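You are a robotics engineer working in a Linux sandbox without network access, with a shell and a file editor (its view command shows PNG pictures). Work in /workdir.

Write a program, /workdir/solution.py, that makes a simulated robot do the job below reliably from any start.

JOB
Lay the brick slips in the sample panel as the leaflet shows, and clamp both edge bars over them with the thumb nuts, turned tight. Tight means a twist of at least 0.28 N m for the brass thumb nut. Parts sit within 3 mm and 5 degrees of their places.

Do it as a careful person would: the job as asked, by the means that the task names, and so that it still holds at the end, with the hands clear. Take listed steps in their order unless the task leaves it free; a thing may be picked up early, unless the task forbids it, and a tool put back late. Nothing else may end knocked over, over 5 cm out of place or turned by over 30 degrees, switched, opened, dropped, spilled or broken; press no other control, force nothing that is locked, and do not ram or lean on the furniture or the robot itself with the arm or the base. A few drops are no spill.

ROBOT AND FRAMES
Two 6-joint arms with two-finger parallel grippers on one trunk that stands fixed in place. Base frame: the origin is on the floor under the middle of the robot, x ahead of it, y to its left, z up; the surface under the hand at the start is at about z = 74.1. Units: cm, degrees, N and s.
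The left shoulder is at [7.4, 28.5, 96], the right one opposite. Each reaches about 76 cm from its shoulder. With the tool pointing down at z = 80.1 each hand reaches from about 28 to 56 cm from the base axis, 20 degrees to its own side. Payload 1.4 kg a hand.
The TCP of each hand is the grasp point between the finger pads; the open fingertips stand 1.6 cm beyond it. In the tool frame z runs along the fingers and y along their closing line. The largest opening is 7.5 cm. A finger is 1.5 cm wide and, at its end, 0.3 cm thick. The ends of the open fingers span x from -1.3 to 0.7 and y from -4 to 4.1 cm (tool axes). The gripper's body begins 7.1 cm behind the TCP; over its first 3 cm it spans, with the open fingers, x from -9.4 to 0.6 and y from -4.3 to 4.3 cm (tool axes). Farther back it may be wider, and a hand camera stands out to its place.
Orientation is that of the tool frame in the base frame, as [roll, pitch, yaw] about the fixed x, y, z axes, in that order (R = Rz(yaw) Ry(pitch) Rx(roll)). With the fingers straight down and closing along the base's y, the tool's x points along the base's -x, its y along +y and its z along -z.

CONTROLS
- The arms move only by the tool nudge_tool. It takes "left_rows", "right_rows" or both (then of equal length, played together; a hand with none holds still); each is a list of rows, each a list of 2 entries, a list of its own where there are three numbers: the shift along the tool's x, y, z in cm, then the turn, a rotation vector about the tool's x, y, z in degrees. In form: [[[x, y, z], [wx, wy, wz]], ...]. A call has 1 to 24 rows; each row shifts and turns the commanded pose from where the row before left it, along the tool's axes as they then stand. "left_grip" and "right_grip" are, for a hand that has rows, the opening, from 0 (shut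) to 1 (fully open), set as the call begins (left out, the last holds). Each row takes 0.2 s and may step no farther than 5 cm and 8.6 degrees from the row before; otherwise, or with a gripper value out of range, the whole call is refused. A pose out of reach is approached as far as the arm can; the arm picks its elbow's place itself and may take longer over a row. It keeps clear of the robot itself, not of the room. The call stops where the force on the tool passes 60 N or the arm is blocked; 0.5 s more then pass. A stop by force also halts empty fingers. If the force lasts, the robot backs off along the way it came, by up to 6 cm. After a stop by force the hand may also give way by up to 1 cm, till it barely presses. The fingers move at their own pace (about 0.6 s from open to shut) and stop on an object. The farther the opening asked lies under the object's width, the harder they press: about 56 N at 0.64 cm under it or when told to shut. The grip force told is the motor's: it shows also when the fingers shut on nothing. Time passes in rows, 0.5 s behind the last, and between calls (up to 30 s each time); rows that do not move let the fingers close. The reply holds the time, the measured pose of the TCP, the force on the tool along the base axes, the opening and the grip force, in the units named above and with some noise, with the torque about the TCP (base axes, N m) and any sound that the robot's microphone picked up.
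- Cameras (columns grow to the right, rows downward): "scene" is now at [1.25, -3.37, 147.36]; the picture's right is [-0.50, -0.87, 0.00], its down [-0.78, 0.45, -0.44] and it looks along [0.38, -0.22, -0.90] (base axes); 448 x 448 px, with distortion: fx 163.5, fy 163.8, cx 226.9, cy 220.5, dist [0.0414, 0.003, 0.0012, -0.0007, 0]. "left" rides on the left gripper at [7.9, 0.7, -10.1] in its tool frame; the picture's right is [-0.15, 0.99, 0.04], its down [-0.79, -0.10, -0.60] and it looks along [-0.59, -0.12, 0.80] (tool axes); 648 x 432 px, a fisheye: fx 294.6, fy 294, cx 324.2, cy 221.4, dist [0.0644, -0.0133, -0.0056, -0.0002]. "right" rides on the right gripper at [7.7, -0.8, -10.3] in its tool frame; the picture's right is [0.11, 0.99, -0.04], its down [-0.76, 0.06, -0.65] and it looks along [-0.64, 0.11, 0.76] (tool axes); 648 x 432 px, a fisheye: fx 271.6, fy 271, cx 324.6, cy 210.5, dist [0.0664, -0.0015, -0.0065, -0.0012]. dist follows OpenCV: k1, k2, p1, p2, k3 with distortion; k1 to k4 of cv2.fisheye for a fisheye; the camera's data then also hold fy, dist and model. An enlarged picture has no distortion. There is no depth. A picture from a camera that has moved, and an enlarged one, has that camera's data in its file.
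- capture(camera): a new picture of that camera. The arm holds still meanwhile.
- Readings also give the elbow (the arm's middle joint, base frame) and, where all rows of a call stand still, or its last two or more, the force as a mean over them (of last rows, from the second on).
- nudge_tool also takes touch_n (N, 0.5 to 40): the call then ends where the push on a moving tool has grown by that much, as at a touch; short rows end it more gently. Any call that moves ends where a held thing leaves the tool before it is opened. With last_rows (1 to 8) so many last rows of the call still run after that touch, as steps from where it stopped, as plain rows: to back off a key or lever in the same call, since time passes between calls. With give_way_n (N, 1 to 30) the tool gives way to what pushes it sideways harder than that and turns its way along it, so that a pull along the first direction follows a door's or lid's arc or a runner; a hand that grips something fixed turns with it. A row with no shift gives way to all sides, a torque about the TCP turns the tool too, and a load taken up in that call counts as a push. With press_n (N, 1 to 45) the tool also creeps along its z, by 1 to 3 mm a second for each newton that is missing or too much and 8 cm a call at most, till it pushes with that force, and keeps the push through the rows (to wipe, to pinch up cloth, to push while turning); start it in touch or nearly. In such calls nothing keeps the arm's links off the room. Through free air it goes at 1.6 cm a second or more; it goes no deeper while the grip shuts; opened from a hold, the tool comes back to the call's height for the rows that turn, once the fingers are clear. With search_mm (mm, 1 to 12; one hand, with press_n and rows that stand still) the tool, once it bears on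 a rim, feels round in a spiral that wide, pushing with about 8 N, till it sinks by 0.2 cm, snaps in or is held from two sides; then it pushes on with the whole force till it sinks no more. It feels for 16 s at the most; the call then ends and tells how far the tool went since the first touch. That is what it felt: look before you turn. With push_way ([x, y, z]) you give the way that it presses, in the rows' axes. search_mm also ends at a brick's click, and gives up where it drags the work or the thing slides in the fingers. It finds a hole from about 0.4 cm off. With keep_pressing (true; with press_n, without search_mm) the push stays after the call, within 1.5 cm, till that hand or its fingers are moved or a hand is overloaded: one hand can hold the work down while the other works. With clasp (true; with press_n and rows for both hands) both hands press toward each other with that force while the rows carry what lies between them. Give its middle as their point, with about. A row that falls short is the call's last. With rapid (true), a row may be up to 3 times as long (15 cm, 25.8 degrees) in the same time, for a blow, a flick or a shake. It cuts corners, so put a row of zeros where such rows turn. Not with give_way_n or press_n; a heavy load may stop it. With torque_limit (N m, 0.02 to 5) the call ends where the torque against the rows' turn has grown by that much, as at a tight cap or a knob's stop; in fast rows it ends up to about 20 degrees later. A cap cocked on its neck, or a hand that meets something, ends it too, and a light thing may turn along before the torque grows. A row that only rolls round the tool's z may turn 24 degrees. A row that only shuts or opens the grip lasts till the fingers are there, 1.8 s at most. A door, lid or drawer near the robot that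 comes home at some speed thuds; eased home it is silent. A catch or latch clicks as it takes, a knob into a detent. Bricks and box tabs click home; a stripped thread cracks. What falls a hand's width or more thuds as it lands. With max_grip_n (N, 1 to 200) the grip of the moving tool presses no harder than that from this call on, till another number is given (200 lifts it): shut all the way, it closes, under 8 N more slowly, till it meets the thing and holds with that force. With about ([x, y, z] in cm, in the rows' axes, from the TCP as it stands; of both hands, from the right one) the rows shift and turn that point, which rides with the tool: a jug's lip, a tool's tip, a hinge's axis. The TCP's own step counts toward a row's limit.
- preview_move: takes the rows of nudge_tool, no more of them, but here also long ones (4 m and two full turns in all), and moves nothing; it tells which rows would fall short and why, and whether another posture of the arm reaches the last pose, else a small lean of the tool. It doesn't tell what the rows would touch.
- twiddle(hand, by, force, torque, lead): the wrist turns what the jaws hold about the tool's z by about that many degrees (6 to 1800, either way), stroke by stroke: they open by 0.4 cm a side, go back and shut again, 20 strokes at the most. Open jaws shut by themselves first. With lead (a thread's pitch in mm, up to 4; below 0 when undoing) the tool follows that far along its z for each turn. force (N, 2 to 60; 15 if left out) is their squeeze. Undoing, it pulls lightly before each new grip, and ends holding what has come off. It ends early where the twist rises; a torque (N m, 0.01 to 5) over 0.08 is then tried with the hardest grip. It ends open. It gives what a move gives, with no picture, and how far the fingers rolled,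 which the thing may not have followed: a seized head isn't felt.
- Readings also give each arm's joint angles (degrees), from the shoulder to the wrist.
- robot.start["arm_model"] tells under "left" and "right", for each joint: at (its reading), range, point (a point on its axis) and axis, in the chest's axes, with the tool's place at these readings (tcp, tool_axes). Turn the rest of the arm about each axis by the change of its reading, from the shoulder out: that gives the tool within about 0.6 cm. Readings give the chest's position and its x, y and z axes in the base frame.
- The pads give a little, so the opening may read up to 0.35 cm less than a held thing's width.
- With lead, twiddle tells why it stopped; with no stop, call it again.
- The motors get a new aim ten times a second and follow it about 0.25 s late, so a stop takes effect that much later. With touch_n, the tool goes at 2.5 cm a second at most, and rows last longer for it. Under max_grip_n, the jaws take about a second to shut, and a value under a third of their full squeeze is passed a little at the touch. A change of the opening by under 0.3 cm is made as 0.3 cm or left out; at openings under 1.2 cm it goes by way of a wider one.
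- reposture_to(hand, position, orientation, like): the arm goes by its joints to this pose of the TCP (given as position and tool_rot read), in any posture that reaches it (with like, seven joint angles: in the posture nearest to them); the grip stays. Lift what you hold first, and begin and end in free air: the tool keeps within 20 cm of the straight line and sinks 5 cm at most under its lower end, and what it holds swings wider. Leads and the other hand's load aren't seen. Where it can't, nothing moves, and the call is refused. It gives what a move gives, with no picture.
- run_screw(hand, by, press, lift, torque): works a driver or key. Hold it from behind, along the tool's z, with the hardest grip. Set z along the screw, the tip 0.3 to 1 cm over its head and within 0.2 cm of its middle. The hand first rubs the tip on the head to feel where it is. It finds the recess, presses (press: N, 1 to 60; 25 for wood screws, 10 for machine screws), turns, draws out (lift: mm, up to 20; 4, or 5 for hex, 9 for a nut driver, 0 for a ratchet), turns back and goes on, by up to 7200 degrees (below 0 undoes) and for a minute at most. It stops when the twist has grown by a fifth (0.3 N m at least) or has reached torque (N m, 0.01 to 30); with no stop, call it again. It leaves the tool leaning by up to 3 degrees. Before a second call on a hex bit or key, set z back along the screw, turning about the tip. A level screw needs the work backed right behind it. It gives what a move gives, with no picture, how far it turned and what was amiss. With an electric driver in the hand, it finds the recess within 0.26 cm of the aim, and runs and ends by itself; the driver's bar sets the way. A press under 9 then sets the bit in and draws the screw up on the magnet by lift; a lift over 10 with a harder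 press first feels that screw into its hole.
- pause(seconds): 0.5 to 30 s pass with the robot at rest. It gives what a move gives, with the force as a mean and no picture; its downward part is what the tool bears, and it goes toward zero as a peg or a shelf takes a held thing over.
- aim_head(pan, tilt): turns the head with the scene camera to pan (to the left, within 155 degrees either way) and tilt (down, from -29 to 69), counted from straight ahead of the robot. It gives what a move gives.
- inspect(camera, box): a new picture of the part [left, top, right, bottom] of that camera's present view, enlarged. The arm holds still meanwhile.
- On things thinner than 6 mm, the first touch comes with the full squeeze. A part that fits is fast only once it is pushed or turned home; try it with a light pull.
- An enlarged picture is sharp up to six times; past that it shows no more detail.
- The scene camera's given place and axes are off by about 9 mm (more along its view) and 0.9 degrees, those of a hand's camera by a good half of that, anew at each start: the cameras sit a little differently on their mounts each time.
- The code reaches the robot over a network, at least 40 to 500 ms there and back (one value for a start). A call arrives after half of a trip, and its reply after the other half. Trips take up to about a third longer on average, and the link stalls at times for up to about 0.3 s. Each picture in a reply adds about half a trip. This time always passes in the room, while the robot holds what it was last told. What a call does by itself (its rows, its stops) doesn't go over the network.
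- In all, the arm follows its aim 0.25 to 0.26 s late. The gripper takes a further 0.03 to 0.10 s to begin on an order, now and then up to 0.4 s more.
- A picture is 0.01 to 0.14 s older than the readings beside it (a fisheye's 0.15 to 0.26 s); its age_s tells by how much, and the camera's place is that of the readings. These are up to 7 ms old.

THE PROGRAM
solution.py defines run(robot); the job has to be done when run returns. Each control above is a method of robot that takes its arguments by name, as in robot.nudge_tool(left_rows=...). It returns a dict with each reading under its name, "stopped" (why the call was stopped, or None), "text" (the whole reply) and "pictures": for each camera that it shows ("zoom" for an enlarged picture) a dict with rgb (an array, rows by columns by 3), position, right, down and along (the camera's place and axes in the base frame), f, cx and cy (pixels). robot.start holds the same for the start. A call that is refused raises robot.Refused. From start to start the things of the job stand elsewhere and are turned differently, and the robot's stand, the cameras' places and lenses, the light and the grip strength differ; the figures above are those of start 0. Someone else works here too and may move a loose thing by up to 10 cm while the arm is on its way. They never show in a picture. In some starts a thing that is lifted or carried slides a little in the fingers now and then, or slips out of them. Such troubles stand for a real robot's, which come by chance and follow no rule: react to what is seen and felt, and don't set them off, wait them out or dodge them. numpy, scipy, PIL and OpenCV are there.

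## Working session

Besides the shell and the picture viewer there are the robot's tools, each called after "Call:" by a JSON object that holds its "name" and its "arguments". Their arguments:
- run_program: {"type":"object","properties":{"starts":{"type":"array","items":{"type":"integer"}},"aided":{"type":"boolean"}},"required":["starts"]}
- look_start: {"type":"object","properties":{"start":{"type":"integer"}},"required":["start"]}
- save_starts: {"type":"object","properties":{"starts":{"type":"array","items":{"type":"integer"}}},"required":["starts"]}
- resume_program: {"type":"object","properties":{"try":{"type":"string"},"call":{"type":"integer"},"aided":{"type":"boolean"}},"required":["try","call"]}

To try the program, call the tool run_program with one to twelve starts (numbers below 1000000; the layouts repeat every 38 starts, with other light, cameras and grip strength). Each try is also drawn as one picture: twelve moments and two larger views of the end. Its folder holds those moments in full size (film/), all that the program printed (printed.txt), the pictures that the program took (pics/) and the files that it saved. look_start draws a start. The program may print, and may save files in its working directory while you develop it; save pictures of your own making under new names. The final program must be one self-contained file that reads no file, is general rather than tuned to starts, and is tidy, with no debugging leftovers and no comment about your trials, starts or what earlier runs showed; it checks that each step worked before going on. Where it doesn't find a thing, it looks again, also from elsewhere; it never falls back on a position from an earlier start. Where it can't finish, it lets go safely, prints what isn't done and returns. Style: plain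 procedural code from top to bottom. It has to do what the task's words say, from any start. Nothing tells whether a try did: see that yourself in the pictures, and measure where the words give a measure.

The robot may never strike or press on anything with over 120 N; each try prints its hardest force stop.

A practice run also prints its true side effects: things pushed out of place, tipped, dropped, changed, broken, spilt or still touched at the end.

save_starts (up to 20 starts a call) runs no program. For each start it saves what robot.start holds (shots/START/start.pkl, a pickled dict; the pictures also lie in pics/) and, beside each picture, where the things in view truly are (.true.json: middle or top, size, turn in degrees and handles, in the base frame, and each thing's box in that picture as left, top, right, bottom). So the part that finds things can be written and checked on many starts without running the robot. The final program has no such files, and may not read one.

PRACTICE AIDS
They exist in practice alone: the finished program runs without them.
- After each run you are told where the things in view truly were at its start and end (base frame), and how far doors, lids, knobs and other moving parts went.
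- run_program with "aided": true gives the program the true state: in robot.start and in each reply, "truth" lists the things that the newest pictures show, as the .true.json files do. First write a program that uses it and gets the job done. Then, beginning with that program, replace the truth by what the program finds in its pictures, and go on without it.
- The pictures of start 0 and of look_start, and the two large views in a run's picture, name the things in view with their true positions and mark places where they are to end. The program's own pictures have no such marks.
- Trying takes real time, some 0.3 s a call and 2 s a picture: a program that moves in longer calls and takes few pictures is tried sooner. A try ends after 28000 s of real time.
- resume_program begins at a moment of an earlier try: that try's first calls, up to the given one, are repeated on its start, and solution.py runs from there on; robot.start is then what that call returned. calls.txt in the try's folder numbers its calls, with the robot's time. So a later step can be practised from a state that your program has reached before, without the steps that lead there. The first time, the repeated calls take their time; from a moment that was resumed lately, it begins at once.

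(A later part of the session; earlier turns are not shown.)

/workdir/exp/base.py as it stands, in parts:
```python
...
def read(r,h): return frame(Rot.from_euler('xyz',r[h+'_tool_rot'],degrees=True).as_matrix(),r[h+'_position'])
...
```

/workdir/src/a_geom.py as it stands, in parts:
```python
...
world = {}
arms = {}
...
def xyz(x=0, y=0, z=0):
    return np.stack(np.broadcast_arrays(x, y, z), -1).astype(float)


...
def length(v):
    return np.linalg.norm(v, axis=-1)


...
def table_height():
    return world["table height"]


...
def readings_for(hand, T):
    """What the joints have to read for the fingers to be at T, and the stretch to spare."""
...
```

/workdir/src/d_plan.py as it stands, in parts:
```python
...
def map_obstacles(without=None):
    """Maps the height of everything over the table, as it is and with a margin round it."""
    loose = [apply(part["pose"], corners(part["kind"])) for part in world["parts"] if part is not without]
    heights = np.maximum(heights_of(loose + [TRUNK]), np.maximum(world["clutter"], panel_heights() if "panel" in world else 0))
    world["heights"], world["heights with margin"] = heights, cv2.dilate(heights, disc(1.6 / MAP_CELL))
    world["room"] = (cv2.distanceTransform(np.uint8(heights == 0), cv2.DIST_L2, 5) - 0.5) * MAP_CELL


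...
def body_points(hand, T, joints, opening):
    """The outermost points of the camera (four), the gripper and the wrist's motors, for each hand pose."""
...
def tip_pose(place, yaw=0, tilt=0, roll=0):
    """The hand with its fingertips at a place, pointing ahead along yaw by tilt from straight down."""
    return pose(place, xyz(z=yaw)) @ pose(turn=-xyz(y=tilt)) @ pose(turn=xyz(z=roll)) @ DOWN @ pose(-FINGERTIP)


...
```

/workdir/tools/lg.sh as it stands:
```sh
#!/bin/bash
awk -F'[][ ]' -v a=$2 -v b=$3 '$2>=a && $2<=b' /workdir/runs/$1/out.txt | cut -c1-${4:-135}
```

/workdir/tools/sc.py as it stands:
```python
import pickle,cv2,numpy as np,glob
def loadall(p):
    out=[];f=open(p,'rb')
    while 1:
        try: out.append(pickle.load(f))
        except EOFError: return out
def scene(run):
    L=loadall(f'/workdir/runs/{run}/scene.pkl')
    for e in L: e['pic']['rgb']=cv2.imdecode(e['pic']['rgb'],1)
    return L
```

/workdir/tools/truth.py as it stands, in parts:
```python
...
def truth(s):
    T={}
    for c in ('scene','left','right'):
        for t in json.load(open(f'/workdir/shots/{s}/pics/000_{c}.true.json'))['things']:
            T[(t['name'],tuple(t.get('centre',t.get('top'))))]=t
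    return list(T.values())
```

View /tmp/a.png

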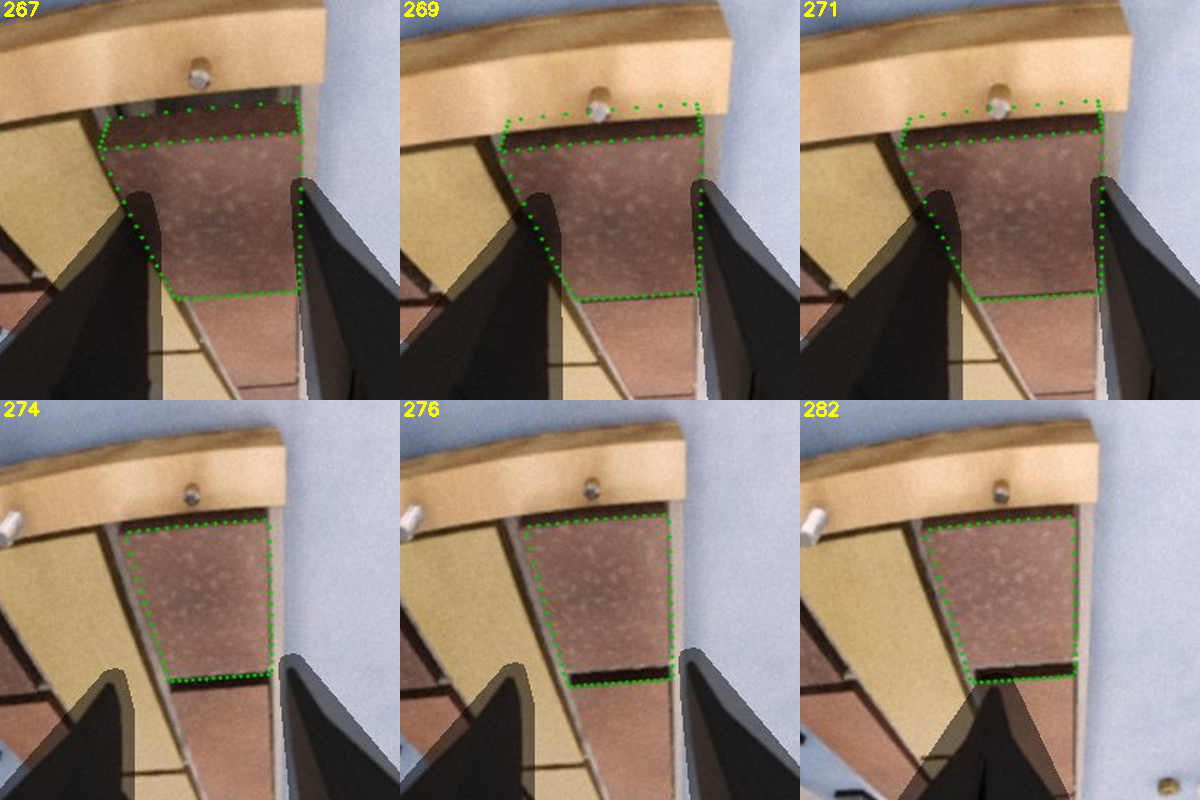

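```bash
cd /workdir; cat > /tmp/t.py <<'EOF'
exec(open('/workdir/tools/sv.py').read())
import gzip
def states(run):
    f=gzip.open(f'/workdir/runs/{run}/states.pkl.gz');L=[]
    try:
        while 1:L.append(pickle.load(f))
    except EOFError: return L
for run in ('036_start26','036_start33'):
  n,w,a=states(run)[-1];world.update(w);arms.update(a);world['parts']=[];map_obstacles();print(arms['right']['mount'][:3,3],[length(p['pose'][:2,3]-(6,-30)) for p in states(run)[0][1]['parts'] if p['kind']=='thumb nut'])
  for tilt,roll in ((36,0),(40,0),(44,0),(48,0),(52,0),(52,15),(56,25),(60,35),(64,90)):
    r=np.arange(60,78,.1);T=tip_pose(xyz(6+r*np.cos(.25),-30-r*np.sin(.25),table_height()+.85),-14.3,tilt,roll)
    j,sp=readings_for('right',T);i=np.flatnonzero(sp>.25)[-1];i2=np.flatnonzero(sp>.05)[-1]
    print(tilt,roll,'%.1f %.1f'%(r[i],r[i2]),j[i].round(),(body_points('right',T[i:i+1],j[i:i+1],4)[0,:,2]-table_height())[[0,1,2,3]], (body_points('right',T[i:i+1],j[i:i+1],4)[0,4:,2].min()-table_height()).round(1))
for s in range(38):
    for t in truth(s):
        if t['name']=='brass thumb nut':
            r=min(length(np.array(t['centre'][:2])-(6,y)) for y in (-30,30))
            if r>60: print(s,round(r,1),end='; ')
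EOF
python3 /tmp/t.py; sed -n '/^import gzip/,/except EOFError/p' /tmp/t.py >> tools/sv.py; echo; grep -n -A14 "SCREWED" runs/036_start26/out.txt | cut -c1-140 | head -22;  tools/lg.sh 036_start9 658 666 170
```

```text
[  8.08  -0.83 -10.04] [np.float64(58.79443046700442), np.float64(67.94620342518431)]
36 0 64.8 65.0 [-13.  81.  26.  34.  92.  -1.] [4.42 4.42 5.08 5.08] 5.8
40 0 66.4 66.6 [-13.  82.  26.  29.  92.  -1.] [3.46 3.46 3.95 3.95] 5.5
44 0 68.0 68.2 [-13.  83.  26.  24.  92.  -1.] [2.48 2.48 2.8  2.8 ] 5.2
48 0 69.5 69.7 [-13.  85.  25.  19.  92.  -1.] [1.5  1.5  1.65 1.65] 4.8
52 0 70.8 71.0 [-13.  85.  26.  13.  92.  -1.] [0.51 0.51 0.5  0.5 ] 4.4
52 15 70.9 71.1 [-12.  85.  26.  13.  93. -15.] [1.16 0.67 1.19 0.7 ] 3.5
56 25 72.3 72.5 [-11.  88.  25.   8.  93. -25.] [0.93 0.09 0.86 0.02] 2.5
60 35 73.5 73.7 [-11.  89.  25.   2.  94. -34.] [ 0.96 -0.24  0.84 -0.35] 1.5
64 90 75.4 75.6 [ -9.  95.  25.  -6.  95. -89.] [7.47 5.31 8.3  6.14] -0.3
[  8.63  -1.07 -10.29] [np.float64(56.28045260519556), np.float64(67.0681418367614)]
36 0 64.2 64.4 [-14.  82.  26.  36.  90.   3.] [4.3  4.3  4.96 4.96] 5.8
40 0 65.8 66.0 [-14.  83.  26.  31.  90.   3.] [3.3  3.3  3.79 3.79] 5.5
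44 0 67.3 67.5 [-14.  84.  27.  26.  90.   3.] [2.28 2.28 2.61 2.61] 5.2
48 0 68.8 69.0 [-14.  86.  26.  21.  90.   3.] [1.26 1.26 1.41 1.41] 4.8
52 0 70.1 70.3 [-14.  86.  27.  15.  90.   3.] [0.23 0.23 0.22 0.22] 4.4
52 15 70.2 70.4 [-13.  87.  26.  15.  91. -12.] [0.95 0.46 0.98 0.49] 3.5
56 25 71.5 71.7 [-13.  88.  26.  10.  91. -21.] [ 0.74 -0.1   0.68 -0.16] 2.5
60 35 72.7 72.9 [-12.  91.  26.   4.  92. -31.] [ 0.81 -0.38  0.7  -0.49] 1.5
64 90 74.4 74.6 [-10.  95.  27.  -6.  94. -86.] [7.8  5.64 8.63 6.47] -0.3
7 60.5; 8 61.0; 12 67.3; 15 60.9; 22 63.5; 25 60.2; 26 69.3; 
660:[443 t814] SCREWED right 11 57
661-[443 t814] ADVANCE thumb nut
662-[444 t819]   travel right 1 [ 71.36 -42.78  82.98] [ -8.  69.  41.  24.  86. -67.]
663-[445 t819]    fit#330 fit_part 0.83 [ 0.21 -0.13  0.42  0.02 -0.07  0.  ]
664-[446 t821]   move [-0.02  0.13 -0.23  0.02  0.44  0.06] lead [-0.03  0.12 -0.22] [-0.6, 0.2, 1.4]
665-[447 t822]   move [ 0.03  0.03 -0.16 -0.02  0.06  0.13] lead [-0.05 -0.09 -0.38] [-4.0, 0.1, 1.1]
666-[451 t832]   move [-0.16 -0.01 -0.11  0.14  0.52  0.09] lead [ 0.2  -0.11  0.44] [1.5, -0.2, -3.7]
667-[452 t832]    fit#331 fit_part 0.01 [ 0.19  0.9   0.09  0.   -0.   -0.  ]
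668-[452 t832]    fit#332 fit_part 0.04 [ 1.49  4.6   0.89 -0.02 -0.03  0.  ]
669-[452 t832]    fit#333 fit_part 0.04 [ 1.57  4.67  0.84 -0.03 -0.02  0.  ]
670-[452 t832]    fit#334 fit_part 0.02 [ 0.23  0.29  0.06  0.    0.   -0.  ]
671-[452 t832] TROUBLE in slide the thumb nut is not where it was
672-[452 t832] TROUBLE in seat_one the thumb nut is not where it was
673-[453 t834]   move [0.04 0.03 0.01 0.1  0.01 0.  ] lead [0.04 0.03 0.01] [-0.8, 3.6, 0.5]
674-[454 t835]   move [-0.01 -0.03 -0.02  0.03  0.08 -0.07] lead [ 0.19 -0.13  0.4 ] [-0.3, -0.1, -2.7]
[658 t1395]   travel right 1 [ 33.24 -37.07  91.35] [-14.  15. 102.  66.  91.   6.]
[659 t1395] SEARCH [ 40.   -38.88  72.75] 2 [('t', [56.8, -7.1]), ('t', [51.4, -31.5])]
[660 t1400]   travel right 1 [ 33.94 -11.38  91.35] [29. 21. 93. 69. 90. 62.]
[661 t1400] SEARCH [ 40.   -14.88  72.75] 2 [('t', [56.8, -7.1]), ('t', [51.4, -31.5]), ('e', [17.5, -39.7])]
[661 t1400] ADVANCE edge bar
[663 t1409] SOUND right hand out of reach, approached as far as the arm can row 7 (row 7: the arm would meet the robot's body; short by 0.7 cm and 0.0 degrees)
[663 t1409] TROUBLE in travel the arm did not arrive
[663 t1409] TROUBLE in slide the arm did not arrive
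[663 t1409] TROUBLE in seat_one the arm did not arrive
[664 t1410]   move [-0.   -0.01  0.01  0.    0.   -0.02] lead [-0.01 -0.01  0.01] [1.4, -2.8, -1.1]
[665 t1411]   move [ 0.21 -0.15  0.18 -0.43 -0.46 -0.01] lead [ 0.21 -0.15  0.16] [1.2, 0.8, -1.2]
[666 t1412] SOUND right hand out of reach, approached as far as the arm can row 2 (row 2: the arm would meet the robot's body; short by 0.6 cm and 3.0 degrees)
[666 t1412] TROUBLE in travel the arm did not arrive
```

```bash
cd /workdir && wc -l src/* && cat src/a_geom.py
```

```text
  209 src/a_geom.py
  260 src/b_vision.py
  224 src/c_survey.py
  272 src/d_plan.py
  170 src/e_arm.py
  335 src/f_skills.py
  217 src/g_main.py
 1687 total
"""Lays the brick slips in the sample panel and clamps the edge bars with the thumb nuts.

The head camera finds the panel and the parts. Each arm is then calibrated on the panel with its
own camera, which also guides every grip and every placing and checks the result.
Units are cm and degrees; a pose is a 4 x 4 matrix. A part's own frame lies in the middle of its
underside, with x along its length.
"""
from contextlib import suppress

import cv2
import numpy as np
from scipy.optimize import least_squares
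from scipy.spatial.transform import Rotation

# The kit at scale 1. Its true scale is measured.
SIZE = {"yellow slip": (19.4, 5.7, 1.5), "red slip": (19.4, 5.7, 1.5), "half slip": (9.2, 5.7, 1.5),
        "edge bar": (20.0, 3.8, 1.0), "thumb nut": (2.6, 2.6, 1.5),
        "panel": (45.2, 20.8, 1.86), "rail": (2.32, 20.8, 2.6)}
RAIL_X, STUD_X, POCKET_RIM, POCKET_PLAY = 21.46, 21.2, 1.6, 0.14
# The leaflet's steps in their order: part, place on the panel, turn.
SEATS = ([("yellow slip", (x, 0, 1.1), 0) for x in (-10.2, 10.2)]
         + [("red slip", (0, y, 1.1), 0) for y in (-6.7, 6.7)]
         + [("half slip", (x, y, 1.1), 0) for x in (-15.3, 15.3) for y in (-6.7, 6.7)]
         + [("edge bar", (x, 0, 2.6), 90) for x in (-STUD_X, STUD_X)]
         + [("thumb nut", (x, 0, 3.6), 0) for x in (-STUD_X, STUD_X)])
KINDS = list(dict.fromkeys(kind for kind, _, _ in SEATS))

# The robot.
ROUGH_TABLE_HEIGHT = 74.1  # only a first guess: the head camera measures it
SIDE = {"left": 1, "right": -1}
JOINT_RANGE = np.array([[-148, 173], [-88, 118], [2, 175], [-88, 88], [2, 178], [-118, 118]])
WRIST_TO_TCP = np.array([4.4, 0, 16.63])
FINGERTIP = np.array([0, 0, 1.6])
FULL_OPENING = 7.5
BASE_PLAY = 0.16
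PAD_GIVE = 0.04
JOINT_DRAG = np.array([0.18, 0.52, 0.1, 0.23, 0.21, 0.33])
JOINT_GIVE = np.degrees(1 / np.array([80, 80, 80, 10, 10, 10]))  # degrees for each N m
DOWN = np.diag([-1.0, 1.0, -1.0, 1.0])

# What is known of the room and of each arm; run() fills both.
world = {}
arms = {}


class Trouble(Exception):
    """A step did not work."""


# ---------------------------------------------------------------- geometry

def pose(place=(0, 0, 0), turn=(0, 0, 0)):
    """Poses from places and rotation vectors."""
    place, turn = np.broadcast_arrays(np.asarray(place, float), np.asarray(turn, float))
    T = np.zeros(place.shape[:-1] + (4, 4))
    T[..., :3, :3] = Rotation.from_rotvec(np.radians(turn.reshape(-1, 3))).as_matrix().reshape(place.shape + (3,))
    T[..., :3, 3] = place
    T[..., 3, 3] = 1
    return T


def xyz(x=0, y=0, z=0):
    return np.stack(np.broadcast_arrays(x, y, z), -1).astype(float)


def inv(T):
    return np.linalg.inv(T)


def length(v):
    return np.linalg.norm(v, axis=-1)


def apply(T, points):
    """Points carried by one pose, or by each of many."""
    return np.asarray(points, float) @ np.swapaxes(T[..., :3, :3], -1, -2) + (T[..., None, :3, 3] if T.ndim > 2 else T[:3, 3])


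def turn_of(T):
    return Rotation.from_matrix(T[..., :3, :3].reshape(-1, 3, 3)).as_rotvec(degrees=True).reshape(T.shape[:-2] + (3,))


def slant(T):
    return np.degrees(np.arccos(np.minimum(np.abs(T[..., 2, 2]), 1)))


def gap(A, B):
    """The shift and the turn that lead from A to B, along the outer axes."""
    return np.concatenate([B[..., :3, 3] - A[..., :3, 3], turn_of(B @ inv(A))], -1)


def is_within(miss, across, height, turn):
    return length(miss[:2]) < across and abs(miss[2]) < height and length(miss[3:]) < turn


def stepped(T, step):
    """T after a shift and a turn as gap() gives them."""
    return pose(T[..., :3, 3] + step[..., :3], step[..., 3:]) @ pose(-T[..., :3, 3]) @ T


def raised(T, by):
    return pose(xyz(z=by)) @ T


def size_of(kind):
    return np.array(SIZE[kind]) * world["scale"]


def corners(kind, margin=0.0):
    """The corners of a part's box: four below, then four on top."""
    x, y, z = size_of(kind) * [0.5, 0.5, 1] + [margin, margin, 0]
    return np.array([(a * x, b * y, c * z) for c in (0, 1) for a, b in ((-1, -1), (1, -1), (1, 1), (-1, 1))])


def seat_pose(seat):
    """A seat in the panel's frame."""
    _, place, turn = SEATS[seat]
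    return pose(np.array(place) * world["scale"], (0, 0, turn))


def open_seats(kind):
    return [seat for seat in range(len(SEATS)) if SEATS[seat][0] == kind and seat not in world["seated"]]


def loose_parts(kind):
    return [part for part in world["parts"] if part["kind"] == kind]


def is_missing(kind):
    return len(loose_parts(kind)) < len(open_seats(kind))


def forget(part):
    world["parts"] = [other for other in world["parts"] if other is not part]


def table_height():
    return world["table height"]


# ---------------------------------------------------------------- the arm's kinematics

def shoulder(hand):
    return np.array([6.0, 30.0 * SIDE[hand], 96.0])


def link_poses(hand, joints):
    """The poses of the six joints and, last, of the tool."""
    side = SIDE[hand]
    links = ((shoulder(hand), (0, 0, -side)), ((2, 0, 0), (0, 1, 0)), ((0, 0, 26.4), (0, 1, 0)),
             ((-6, 0, 24.5), (0, 1, 0)), ((0, 0, 7.4), (-side, 0, 0)), ((0, 0, 0), (0, 0, -side)))
    angles = joints - [0, 0, 0, 0, 90, 0]
    chain = [np.eye(4)]
    for i, (offset, axis) in enumerate(links):
        chain.append(chain[-1] @ pose(offset, angles[..., i, None] * axis))
    return chain[1:] + [chain[-1] @ pose(WRIST_TO_TCP)]


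def joints_for(hand, T):
    """Joint angles for tool poses, and how much stretch the arm has to spare there."""
    side, R = SIDE[hand], T[..., :3, :3]
    wrist = T[..., :3, 3] - R @ WRIST_TO_TCP - shoulder(hand)
    swing = np.arctan2(wrist[..., 1], wrist[..., 0])
    cos, sin = np.cos(swing), np.sin(swing)
    across = R[..., 1, :] * cos[..., None] - R[..., 0, :] * sin[..., None]
    pitch = np.arctan2(R[..., 0, 2] * cos + R[..., 1, 2] * sin, R[..., 2, 2]) % (2 * np.pi)
    out, up = length(wrist[..., :2]) - 2 - 7.4 * np.sin(pitch), wrist[..., 2] - 7.4 * np.cos(pitch)
    span, upper, fore = np.hypot(out, up), 26.4, np.hypot(24.5, 6)
    bend = np.arccos(np.clip((span ** 2 - upper ** 2 - fore ** 2) / (2 * upper * fore), -1, 1))
    lean = np.arctan2(out, up) - np.arctan2(fore * np.sin(bend), upper + fore * np.cos(bend))
    elbow = bend + np.arctan2(6, 24.5)
    angles = [-side * swing, lean, elbow, pitch - lean - elbow,
              np.pi / 2 + side * np.arcsin(np.clip(across[..., 2], -1, 1)),
              -side * np.arctan2(across[..., 0], across[..., 1])]
    return np.degrees(np.stack(angles, -1)), upper + fore - span


# An arm's errors: six joint zeros, the sag of three joints, the place and tilt of its foot, and
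# the place and tilt of its hand. This is how large each may be.
ERROR_SPREAD = np.array([2, 1.3, 1.3, 2.5, 2.5, 2.5, 0.6, 0.6, 1, 2, 2, 2, 0.6, 0.8, 0.4, 0.3, 0.4, 0.6, 0.6])


def joint_errors(errors, joints):
    upper, fore, wrist = np.moveaxis(np.radians(np.cumsum(joints[..., 1:4], -1)), -1, 0)
    levers = np.stack([26.4 * np.sin(upper), 24.5 * np.sin(fore) - 6 * np.cos(fore), 12 * np.sin(wrist)], -1)
    total = errors[:6] + np.zeros_like(joints)
    total[..., 1:4] += errors[6:9] * np.cumsum(levers[..., ::-1], -1)[..., ::-1] / 30
    return total


def end_errors(hand, errors):
    foot = pose(shoulder(hand) + errors[9:12], xyz(*errors[12:14])) @ pose(-shoulder(hand))
    return foot, pose(errors[14:17], xyz(*errors[17:19]))


def true_pose(hand, errors, joints):
    """Where the fingers are when the joints read so."""
    foot, tool = end_errors(hand, errors)
    return foot @ link_poses(hand, joints + joint_errors(errors, joints))[-1] @ tool


def readings_for(hand, T):
    """What the joints have to read for the fingers to be at T, and the stretch to spare."""
    errors = arms[hand]["errors"]
    foot, tool = end_errors(hand, errors)
    joints, spare = joints_for(hand, inv(foot) @ T @ inv(tool))
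    return joints - joint_errors(errors, joints - joint_errors(errors, joints)), spare
```

```bash
cd /workdir && cat src/d_plan.py
```

```text
# ---------------------------------------------------------------- free space

# Maps of the table have x along their rows and y along their columns.
MAP_CORNER, MAP_CELL, MAP_SHAPE = np.array([-10.0, -100.0]), 0.4, (280, 440)
# The robot's trunk, and the front, side and top of the zone that its controller keeps the arms out of.
TRUNK = np.array([(x, y, z) for x in (-10, 13.5) for y in (-40.5, 40.5) for z in (70, 92)])
TRUNK_ZONE = np.array([16.3, 43.2, 94.3])
TRAVEL_HEIGHT = 8.5


def map_points():
    return MAP_CORNER + MAP_CELL * np.moveaxis(np.indices(MAP_SHAPE), 0, -1)


def map_value(grid, points):
    cell = np.clip(np.round((points[..., :2] - MAP_CORNER) / MAP_CELL).astype(int), 0, np.array(MAP_SHAPE) - 1)
    return grid[cell[..., 0], cell[..., 1]]


def map_patch(points):
    """The cells under a convex body."""
    cells = np.int32(np.round((points[:, :2] - MAP_CORNER) / MAP_CELL))[:, ::-1]
    return cv2.fillConvexPoly(np.zeros(MAP_SHAPE, np.uint8), cv2.convexHull(np.ascontiguousarray(cells)), 1) > 0


def disc(radius):
    return cv2.getStructuringElement(cv2.MORPH_ELLIPSE, (2 * round(radius) + 1,) * 2)


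def heights_of(bodies):
    return np.max([map_patch(body) * (body[:, 2].max() - table_height()) for body in bodies], 0)


def panel_heights():
    return heights_of([apply(world["panel"] @ T, corners(kind)) for kind, T in panel_solids() + [("panel", np.eye(4))]])


def map_obstacles(without=None):
    """Maps the height of everything over the table, as it is and with a margin round it."""
    loose = [apply(part["pose"], corners(part["kind"])) for part in world["parts"] if part is not without]
    heights = np.maximum(heights_of(loose + [TRUNK]), np.maximum(world["clutter"], panel_heights() if "panel" in world else 0))
    world["heights"], world["heights with margin"] = heights, cv2.dilate(heights, disc(1.6 / MAP_CELL))
    world["room"] = (cv2.distanceTransform(np.uint8(heights == 0), cv2.DIST_L2, 5) - 0.5) * MAP_CELL


def room_round(kind, T):
    """How far a part at each of these poses would be from the nearest other thing."""
    x, y, _ = corners(kind)[2]
    footprint = xyz(*np.meshgrid(np.linspace(-x, x, int(2 + 1.3 * x)), np.linspace(-y, y, int(2 + y)))).reshape(-1, 3)
    return map_value(world["room"], apply(T, footprint)).min(-1)


def finger_points(opening):
    outline = [(0.6, 0.3, 1.6), (-0.8, 0.3, 1.5), (-2.0, 0.2, -0.3), (0.7, 0.5, 0), (-3.9, 0.3, -3.4), (0.7, 2.0, -4.7)]
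    return np.array([(x, way * (y + opening / 2), z) for way in (-1, 1) for x, y, z in outline])


def body_points(hand, T, joints, opening):
    """The outermost points of the camera (four), the gripper and the wrist's motors, for each hand pose."""
    gripper = [(x, way * y, z) for x in (-9.4, -4.4, 0.6) for way in (-1, 1) for y, z in ((opening / 2 + 2.55, -5), (4.3, -7.3))]
    camera = [arms[hand]["mount"][:3, 3] + (x, y, z) for x, z in ((0.9, 0.7), (2.4, -1.2)) for y in (-1.2, 1.2)]
    motors = [(-11, y, z) for y, z in ((0, 3), (0, -3), (3, 0), (-3, 0))] + [(x, y, z) for x, z in ((-5, 0), (-4, -8), (4, -8), (4, 2)) for y in (-4, 4)]
    wrist = pose(apply(T, [-WRIST_TO_TCP])[:, 0], xyz(z=-SIDE[hand] * joints[:, 0])) @ pose(turn=xyz(y=joints[:, 1:4].sum(1)))
    return np.concatenate([apply(T, camera + gripper), apply(wrist, motors)], 1)


def strain(hand, T, opening=FULL_OPENING, sink=0.5):
    """How awkward each hand pose is: infinite where it is out of reach or would touch something.
    The arm may have to be commanded lower by sink."""
    joints, spare = readings_for(hand, T)
    leeway = np.minimum(joints - JOINT_RANGE[:, 0], JOINT_RANGE[:, 1] - joints).min(-1)
    fine = (spare > 0.25) & (leeway > 2)
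    cost = np.full(spare.shape, np.inf)
    T, joints, spare, leeway = T[fine], joints[fine], spare[fine], leeway[fine]
    fingers, body = apply(T, finger_points(opening)), body_points(hand, T, joints, opening)
    finger_room = (fingers[..., 2] - map_value(world["heights"], fingers)).min(-1) - table_height()
    body_room = (body[..., 2] - map_value(world["heights with margin"], body)).min(-1) - table_height()
    near, trunk_room = T[:, 0, 3] < 36, np.full(len(T), 9.0)
    as_read = body_points(hand, link_poses(hand, joints[near])[-1], joints[near], opening)[:, 4:]
    as_read = xyz(as_read[..., 0], np.abs(as_read[..., 1]), as_read[..., 2] - sink)
    trunk_room[near] = (as_read - TRUNK_ZONE).max(-1).min(-1)
    awkward = (4 * np.exp(-spare) + 3 * np.exp(-leeway / 6) + np.maximum(spare - 30, 0) / 4
               + 6 * np.exp(-np.abs(body_room) / 1.2) + 6 * np.exp(-np.abs(trunk_room) / 0.6))
    cost[fine] = np.where((finger_room > -0.25) & (body_room > 0.8) & (trunk_room > 0.3), awkward, np.inf)
    return cost


def tip_pose(place, yaw=0, tilt=0, roll=0):
    """The hand with its fingertips at a place, pointing ahead along yaw by tilt from straight down."""
    return pose(place, xyz(z=yaw)) @ pose(turn=-xyz(y=tilt)) @ pose(turn=xyz(z=roll)) @ DOWN @ pose(-FINGERTIP)


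def to_polar(hand, T):
    """A hand pose as seen from the shoulder: bearing, radius, height and turn from straight down."""
    tip = apply(T, FINGERTIP) - shoulder(hand)
    bearing = np.degrees(np.arctan2(tip[1], tip[0]))
    return np.r_[bearing, length(tip[:2]), tip[2], turn_of(pose(turn=(0, 0, -bearing)) @ T @ DOWN)]


def from_polar(hand, polar):
    swing = pose(shoulder(hand), xyz(z=polar[..., 0]))
    return swing @ pose(xyz(polar[..., 1], 0, polar[..., 2]), polar[..., 3:]) @ DOWN @ pose(-FINGERTIP)


def lifted(T):
    """A hand pose raised to the height for travel."""
    tip_height = (T @ np.r_[FINGERTIP, 1])[..., 2] - table_height()
    return raised(T, np.maximum(TRAVEL_HEIGHT - tip_height, 0))


def sweep(hand, stops):
    """Closely spaced hand poses through stops given in polar form."""
    legs = []
    for start, end in zip(stops, stops[1:]):
        count = int(1 + length((end - start) / [3.5, 3, 2, 7, 7, 7]))
        legs.append(start + (end - start) * np.arange(1, count + 1)[:, None] / count)
    return from_polar(hand, np.vstack(legs))


def route(hand, start, goal, opening):
    """A free way from one hand pose to another: up, round the shoulder, and down."""
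    first, last = to_polar(hand, lifted(start)), to_polar(hand, lifted(goal))
    detours = [[]]
    for rise in (0, 6):
        for radius in (48, 40, 32, 25):
            for upright in (1, 0):
                detours.append([np.r_[end[0], radius, max(first[2], last[2]) + rise, end[3:] * upright] for end in (first, last)])
    costs = []
    for detour in detours:
        strains = strain(hand, sweep(hand, [first] + detour + [last]), opening)
        tight_start = np.isfinite(strains).argmax()
        costs.append(100 * tight_start + (strains[tight_start:] + 1).sum())
    if min(costs) > 1000:
        raise Trouble("there is no free way for the arm")
    return sweep(hand, [to_polar(hand, start), first] + detours[np.argmin(costs)] + [last, to_polar(hand, goal)])


# ---------------------------------------------------------------- choosing grips

# How far the fingertips go below a part's top, and where along it they may hold it. A long slip
# is held toward the end nearer the hand's camera, so that this end stays in view.
GRIP_DEPTH = {"yellow slip": 0.9, "red slip": 0.9, "half slip": 0.85, "edge bar": 0.75, "thumb nut": 1.15}
GRIP_PLACES = {"yellow slip": (3.2, 4.5), "red slip": (3.2, 4.5), "half slip": (0.5, -1.5, 2.5),
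               "edge bar": (0.5, -1.5, 2.5), "thumb nut": (0,)}


def variety(count):
    """Chance costs, which make a step go another way after it has failed."""
    return world["chance"].uniform(0, min(world["failures"], 3), count)


def grips_for(kind):
    """Hand poses in a part's frame, and how poor a grip each is."""
    turns = np.arange(0, 360, 15) if kind == "thumb nut" else (0, 180)
    turn, tilt, place = (a.ravel() for a in np.meshgrid(turns, (-20, -10, 0, 10, 18, 25, 31, 36), GRIP_PLACES[kind]))
    tip = xyz(-place, 0, SIZE[kind][2] - GRIP_DEPTH[kind]) * world["scale"] + xyz(z=0.5 * np.abs(np.sin(np.radians(tilt))))
    return pose(turn=xyz(z=turn)) @ tip_pose(tip, 0, tilt), (tilt / 20) ** 2 + 0.5 * np.abs(place - GRIP_PLACES[kind][0])


def same_looks(kind):
    """The turns that leave a part as it was."""
    return pose(turn=xyz(z=np.arange(0, 360, 15 if kind == "thumb nut" else 180)))


def opening_for(kind):
    return min(size_of(kind)[1] + 1.5, FULL_OPENING)


def grip_strain(hand, T, opening, sink=0.5):
    """The strain of going down to hand poses from the height for travel."""
    cost = strain(hand, T, opening, sink)
    cost[cost < np.inf] += 0.5 * strain(hand, lifted(T[cost < np.inf]), opening)
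    return cost


def seat_strain(hand, kind, seats, grips):
    """For each grip: the least strain of seating the part with it, and the seat and pose for that."""
    choices = [(seat, seat_pose(seat) @ turn) for seat in seats for turn in same_looks(kind)]
    hands = raised(world["panel"] @ np.array([T for _, T in choices])[:, None] @ grips, 1.0)
    costs = grip_strain(hand, hands, size_of(kind)[1])
    if kind == "thumb nut":
        for swing in (-25, 25):
            costs += strain(hand, hands @ pose(turn=(0, 0, swing)), size_of(kind)[1])
        costs[:, slant(grips) > 1] = np.inf
    # Each arm takes the seats on its own side first.
    costs += np.array([[-0.15 * SIDE[hand] * (world["panel"][:3, :3] @ T[:3, 3])[1]] for _, T in choices])
    return costs.min(0), [choices[i] for i in costs.argmin(0)]


def free_spots(kind):
    """Poses on the bare table where a part can be put down for a new grip."""
    turns = (0,) if kind == "thumb nut" else np.arange(0, 360, 30)
    x, y, turn = (a.ravel() for a in np.meshgrid(np.arange(20, 62, 3), np.arange(-66, 45, 3), turns))
    spots = pose(xyz(x, y, table_height()), xyz(z=turn))
    return spots[(room_round(kind, spots) > 1.8) & map_value(world["table"], apply(spots, corners(kind))).all(1)]


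def plan_move(part, away_from=None):
    """The best next move for a part, straight to a seat or to a spot from which it can be seated:
    (cost, hand, grip, seat or None, pose there). With away_from, it only makes room for that part."""
    kind = part["kind"]
    map_obstacles(part)
    grips, poor = grips_for(kind)
    take, put, plans = {}, {}, []
    for hand in SIDE:
        take[hand] = poor + grip_strain(hand, part["pose"] @ grips, opening_for(kind)) + variety(len(grips)) + variety(1)
        put[hand], where = seat_strain(hand, kind, open_seats(kind), grips)
        best = np.argmin(take[hand] + put[hand] + poor)
        plans.append(((take[hand] + put[hand] + poor)[best], hand, grips[best], *where[best]))
    spots = free_spots(kind)
    if away_from:
        plans, spots = [(np.inf, None, None, None, None)], spots[length(spots[:, :3, 3] - away_from["pose"][:3, 3]) > 30]
    if min(plan[0] for plan in plans) > 6 and len(spots) and np.isfinite(list(take.values())).any():
        there = {hand: grip_strain(hand, spots[:, None] @ grips, opening_for(kind)) for hand in SIDE}
        onward = np.min([(there[hand] + 2 * poor + put[hand]).min(1) for hand in SIDE], 0)
        by_second_spot = [(there[hand] + poor + (there[hand] + onward[:, None]).min(0)).min(1) + 6 for hand in SIDE]
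        onward = np.min([onward] + by_second_spot, 0) + 0.03 * length(spots[:, :3, 3] - part["pose"][:3, 3])
        for hand in SIDE:
            total = take[hand] + there[hand] + onward[:, None] + 6
            spot, best = np.unravel_index(total.argmin(), total.shape)
            plans.append((total[spot, best], hand, grips[best], None, spots[spot]))
    return min(plans, key=lambda plan: plan[0])


def plan_slide(part):
    """The first stroke of sliding a part, under the shut fingers, to where it can be gripped:
    (cost, hand, the hand's pose in the part's frame, shift)."""
    kind, start = part["kind"], part["pose"]
    map_obstacles(part)

    def strokes(step, lengths):
        angle, far = np.meshgrid(np.radians(np.arange(0, 360, step)), lengths)
        return xyz(far * np.cos(angle), far * np.sin(angle)).reshape(-1, 3)

    def tightness(before, shifts):
        way = pose(before[:, None] + shifts[:, None] * np.linspace(0.1, 1, 10)[:, None]) @ start
        room = room_round(kind, way)
        free = (room.min(1) > min(0.5, room_round(kind, start) - 0.1)) & (room[:, -1] > 0.5)
        on_table = way[:, -1, 0, 3] > min(start[0, 3] - 0.1, 22)
        return np.where(free & on_table, length(shifts) * (0.15 + 0.5 * np.exp(-room).mean(1)), np.inf)

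    first, second = strokes(6, (1.5, 3, 5, 8, 11, 15, 19, 23, 28)), strokes(45, (0, 3, 6, 10))[7:]
    cost = tightness(0 * first, first)
    first, cost = np.repeat(first[cost < np.inf], len(second), 0), np.repeat(cost[cost < np.inf], len(second))
    second = np.resize(second, first.shape)
    cost = cost + tightness(first, second) + 0.7 * second.any(1) + variety(len(cost))
    first, second, cost = first[cost < np.inf], second[cost < np.inf], cost[cost < np.inf]
    ends, index = np.unique(np.round((first + second) / [1, 2, 1]) * [1, 2, 1], axis=0, return_inverse=True)
    grips, poor = grips_for(kind)
    there = (pose(ends) @ start)[:, None] @ grips[poor < 2]
    cost += np.min([(grip_strain(hand, there, opening_for(kind) + 1) + poor[poor < 2]).min(1) for hand in SIDE], 0)[index]

    plans = [(np.inf, None, None, None)]
    tilt, roll = (a.ravel() for a in np.meshgrid((-30, -15, 0, 15, 30, 42, 50, 58, 64), np.arange(-105, 106, 15)))
    for _ in range(30):
        if not np.isfinite(cost).any():
            break
        best = cost.argmin()
        shift = first[best] * min(1, 12 / length(first[best]))
        # The fingertips press a little ahead of the middle, so that the part trails straight.
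        ahead = np.clip(apply(inv(start), start[:3, 3] + 9 * shift), -0.11 * size_of(kind), 0.11 * size_of(kind))
        spot = apply(start, (ahead[0] * abs(start[:3, 0] @ shift) / length(shift), 0, size_of(kind)[2]))
        for hand in SIDE:
            bearing = to_polar(hand, tip_pose(spot))[0]
            presses = np.vstack([tip_pose(spot, yaw, tilt, roll) for yaw in (bearing, 0)])
            total = sum(grip_strain(hand, pose(share * shift) @ presses, 0, 3) for share in (0, 0.5, 1)) / 3
            total += np.tile((tilt / 40) ** 2 + (roll / 120) ** 2, 2) + variety(len(total))
            plans.append((total.min() + cost[best], hand, inv(start) @ presses[total.argmin()], shift))
        cost[length(first - first[best]) < 0.1 * length(first[best])] = np.inf
    return min(plans, key=lambda plan: plan[0])
```

```bash
cd /workdir && cat src/e_arm.py
```

```text
# ---------------------------------------------------------------- moving an arm

def note(hand, reply):
    """Keeps an arm's readings. The first joint has play, so it trails its motor."""
    arm, read = arms[hand], pose(reply[hand + "_position"])
    read[:3, :3] = Rotation.from_euler("xyz", reply[hand + "_tool_rot"], degrees=True).as_matrix()
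    joints = joints_for(hand, read)[0]
    swung = joints[0] - arm.get("joints", joints)[0]
    arm.update(read=read, joints=joints, opening=reply[hand + "_opening"], twist=reply[hand + "_wrist_torque"][2],
               trail=np.clip(arm.get("trail", 0) - swung / arm["play"], -1, 1))


def hand_pose(hand, then=None):
    """Where the fingers are now, or were at earlier readings."""
    arm = arms[hand]
    readings = then or arm
    return true_pose(hand, arm["errors"], readings["joints"] + [readings["trail"] * arm["play"], 0, 0, 0, 0, 0])


def commanded(hand):
    """Where the motors are sent: beyond the aim by what friction holds each joint back, and by
    what it gives under the force that the fingertips are to push with."""
    arm = arms[hand]
    joints = joints_for(hand, arm["aim"])[0]
    tips = (link_poses(hand, joints + np.eye(7, 6))[-1] @ pose(FINGERTIP))[:, :3, 3]
    torques = (tips[:6] - tips[6]) @ arm["push"] / np.radians(100)
    return link_poses(hand, joints + arm["drag"] + JOINT_GIVE * torques)[-1]


def send(robot, hand, aims, opening=None, push=(0, 0, 0), **options):
    """Leads the arm through the aims, which are poses as it reads them. Tells whether it got
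    through without a stop."""
    arm, rows = arms[hand], []
    for aim in aims:
        before, change = commanded(hand), joints_for(hand, aim)[0] - joints_for(hand, arm["aim"])[0]
        full = JOINT_DRAG * [1, to_polar(hand, aim)[1] / 45, 1, 1, 1, 1]
        arm.update(aim=aim, drag=np.clip(arm["drag"] + 3 * change, -full, full), push=np.clip(push, arm["push"] - 2, arm["push"] + 2))
        step = inv(before) @ commanded(hand)
        turn = turn_of(step)
        count = int(1 + max(length(step[:3, 3]) / 4.5, length(turn) / (24 if options.get("rapid") else 8)))
        rows += [[(step[:3, 3] / count @ pose(turn=turn * i / count)[:3, :3]).tolist(), (turn / count).tolist()] for i in range(count)]
    if opening is not None:
        options[hand + "_grip"] = float(min(opening / FULL_OPENING, 1))
    for first in range(0, len(rows), 24):
        reply = robot.nudge_tool(**{hand + "_rows": rows[first:first + 24]}, **options)
        note(hand, reply)
        if reply["stopped"] or "out of reach" in reply["text"]:
            arm.update(aim=arm["read"], push=np.zeros(3))
            return False
    return True


def set_opening(robot, hand, opening, **options):
    send(robot, hand, [arms[hand]["aim"]] * 6, opening, **options)


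def move(robot, hand, goal, **options):
    """Moves the hand straight by what lies between it and the goal. Of the lead that the aim
    already has, only so much is kept, which bounds the push on anything in the way."""
    arm, bound = arms[hand], np.repeat([0.6, 2], 3)
    lead = gap(arm["read"], arm["aim"])
    step = gap(hand_pose(hand), goal) + np.clip(lead, -bound, bound) - lead
    count = int(1 + length(step[:3]) / 1.2)
    return send(robot, hand, [stepped(arm["aim"], step * share) for share in np.linspace(0.2 / count, 1, count + 1)], **options)


def settle(robot, hand, goal, across, height, turn, tries=5):
    """Corrects the hand's pose until it is near enough to the goal."""
    for _ in range(tries):
        miss = gap(hand_pose(hand), goal)
        if is_within(miss, across, height, turn):
            return True
        move(robot, hand, goal if abs(miss[2]) > height else raised(goal, -miss[2]))
    return is_within(gap(hand_pose(hand), goal), across, height, turn)


def travel(robot, hand, goal, opening=None):
    """Takes the hand to the goal over everything on the table."""
    arm = arms[hand]
    way = route(hand, hand_pose(hand), goal, arm["opening"] if opening is None else opening)
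    arm["aim"] = arm["read"]
    through = send(robot, hand, link_poses(hand, readings_for(hand, way)[0])[-1], opening)
    arm["aim"] = arm["read"]
    if not through or not settle(robot, hand, goal, 0.9, 0.9, 3, 3):
        raise Trouble("the arm did not arrive")


def park(robot, hand):
    """Swings the arm aside, clear of the other arm and of the head camera's view."""
    rest = from_polar(hand, np.array([100 * SIDE[hand], 26, 0, 0, 0, 0]))
    if length(gap(hand_pose(hand), rest)[:3]) > 5:
        travel(robot, hand, rest)


# ---------------------------------------------------------------- the hand cameras

def look(robot, hand):
    """A picture by the hand's camera, with the hand itself and the lens's rim masked."""
    picture, T = prepared(robot.capture(camera=hand)["pictures"][hand]), hand_pose(hand)
    picture["camera"] = T @ arms[hand]["mount"]
    rows, columns = np.indices(picture["usable"].shape)
    picture["usable"][np.hypot(columns - picture["cx"], rows - picture["cy"]) > 1.08 * picture["f"]] = 0
    for finger in finger_points(arms[hand]["opening"]).reshape(2, -1, 3):
        finger = np.vstack([finger, finger[-2:] + [(-2.5, 0, -4), (0, 0.5, -2.4)]])
        face = finger * [1, 0, 1] + xyz(y=np.sign(finger[0, 1]) * arms[hand]["opening"] / 2)
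        blot(picture, apply(T, np.vstack([finger, face])), 4)
    for y in np.arange(-12, 12, 2):
        blot(picture, apply(T, [(0.7, y + dy, z) for dy in (0, 2) for z in (-6.8, -11)]), 4)
    return picture


def find_mount(robot, hand):
    """Measures where the camera sits on the hand, from the outline of the open fingers."""
    picture = prepared(robot.capture(camera=hand)["pictures"][hand])
    picture["camera"] = inv(arms[hand]["read"]) @ picture["camera"]
    fingers, score = fit(picture, np.eye(4), finger_edges, (0.7, 0.6, 0.7, 0.06, 0.06, 0.3))
    return score, inv(fingers) @ picture["camera"]


def calibration_views(hand):
    """Varied hand poses from which the camera sees much of the panel."""
    side, views = SIDE[hand], []
    for along, across, height, yaw, tilt in ((8, -2, 17, -20, 0), (12, 2, 10, -75, 0), (-4, -3, 9, -85, 20), (-6, -4, 10, -10, 10),
                                             (13, -3, 9, 35, -10), (11, 3, 9, 0, 30), (4, -5, 9, -120, -5), (15, -4, 7, -30, 0)):
        middle = world["panel"][:3, 3] + (across, side * along, height)
        toward = (shoulder(hand) - middle) * [1, 1, 0]
        choices = tip_pose(middle + np.arange(0, 14, 2)[:, None] * toward / length(toward), side * yaw, tilt)
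        views += list(choices[strain(hand, choices) < 2][:1])
    return views


def show_panel(robot, hand):
    """Shows the panel to a hand's camera from several sides, and keeps the pictures and readings."""
    arm, best, sights = arms[hand], 0, []
    map_obstacles()
    for view in calibration_views(hand):
        travel(robot, hand, view, FULL_OPENING)
        if best < 0.72:
            score, mount = find_mount(robot, hand)
            if score > best:
                best, arm["mount"] = score, mount
        sights.append({"joints": arm["joints"], "trail": arm["trail"], "picture": look(robot, hand)})
    park(robot, hand)
    arm["sights"] = sights


def solve_errors(hand):
    """Works out from the pictures of the panel where the fingers truly are for given readings."""
    arm = arms[hand]

    def misses(unknowns):
        arm.update(errors=unknowns[1:] * ERROR_SPREAD, play=BASE_PLAY * 2 ** unknowns[0])
        rows = [gap(hand_pose(hand, sight), T) / np.repeat([0.08, 0.15], 3) for sight, T in seen]
        return np.concatenate(rows + [unknowns])

    solution = np.zeros(1 + len(ERROR_SPREAD))
    for shift, turn in ((1.2, 2.5), (0.5, 1.0), (0.2, 0.4)):
        seen = []
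        for sight in arm["sights"]:
            T, picture = hand_pose(hand, sight), sight["picture"]
            picture["camera"] = T @ arm["mount"]
            panel, score = fit(picture, world["panel"], panel_edges, [shift] * 3 + [turn] * 3, apply(inv(world["panel"]), T[:3, 3]))
            if score > 0.35:
                seen.append((sight, world["panel"] @ inv(panel) @ T))
        if len(seen) < 2:
            raise Trouble(f"the {hand} hand's camera does not find the panel")
        solution = least_squares(misses, solution, loss="soft_l1", f_scale=3, max_nfev=15).x
        misses(solution)
```

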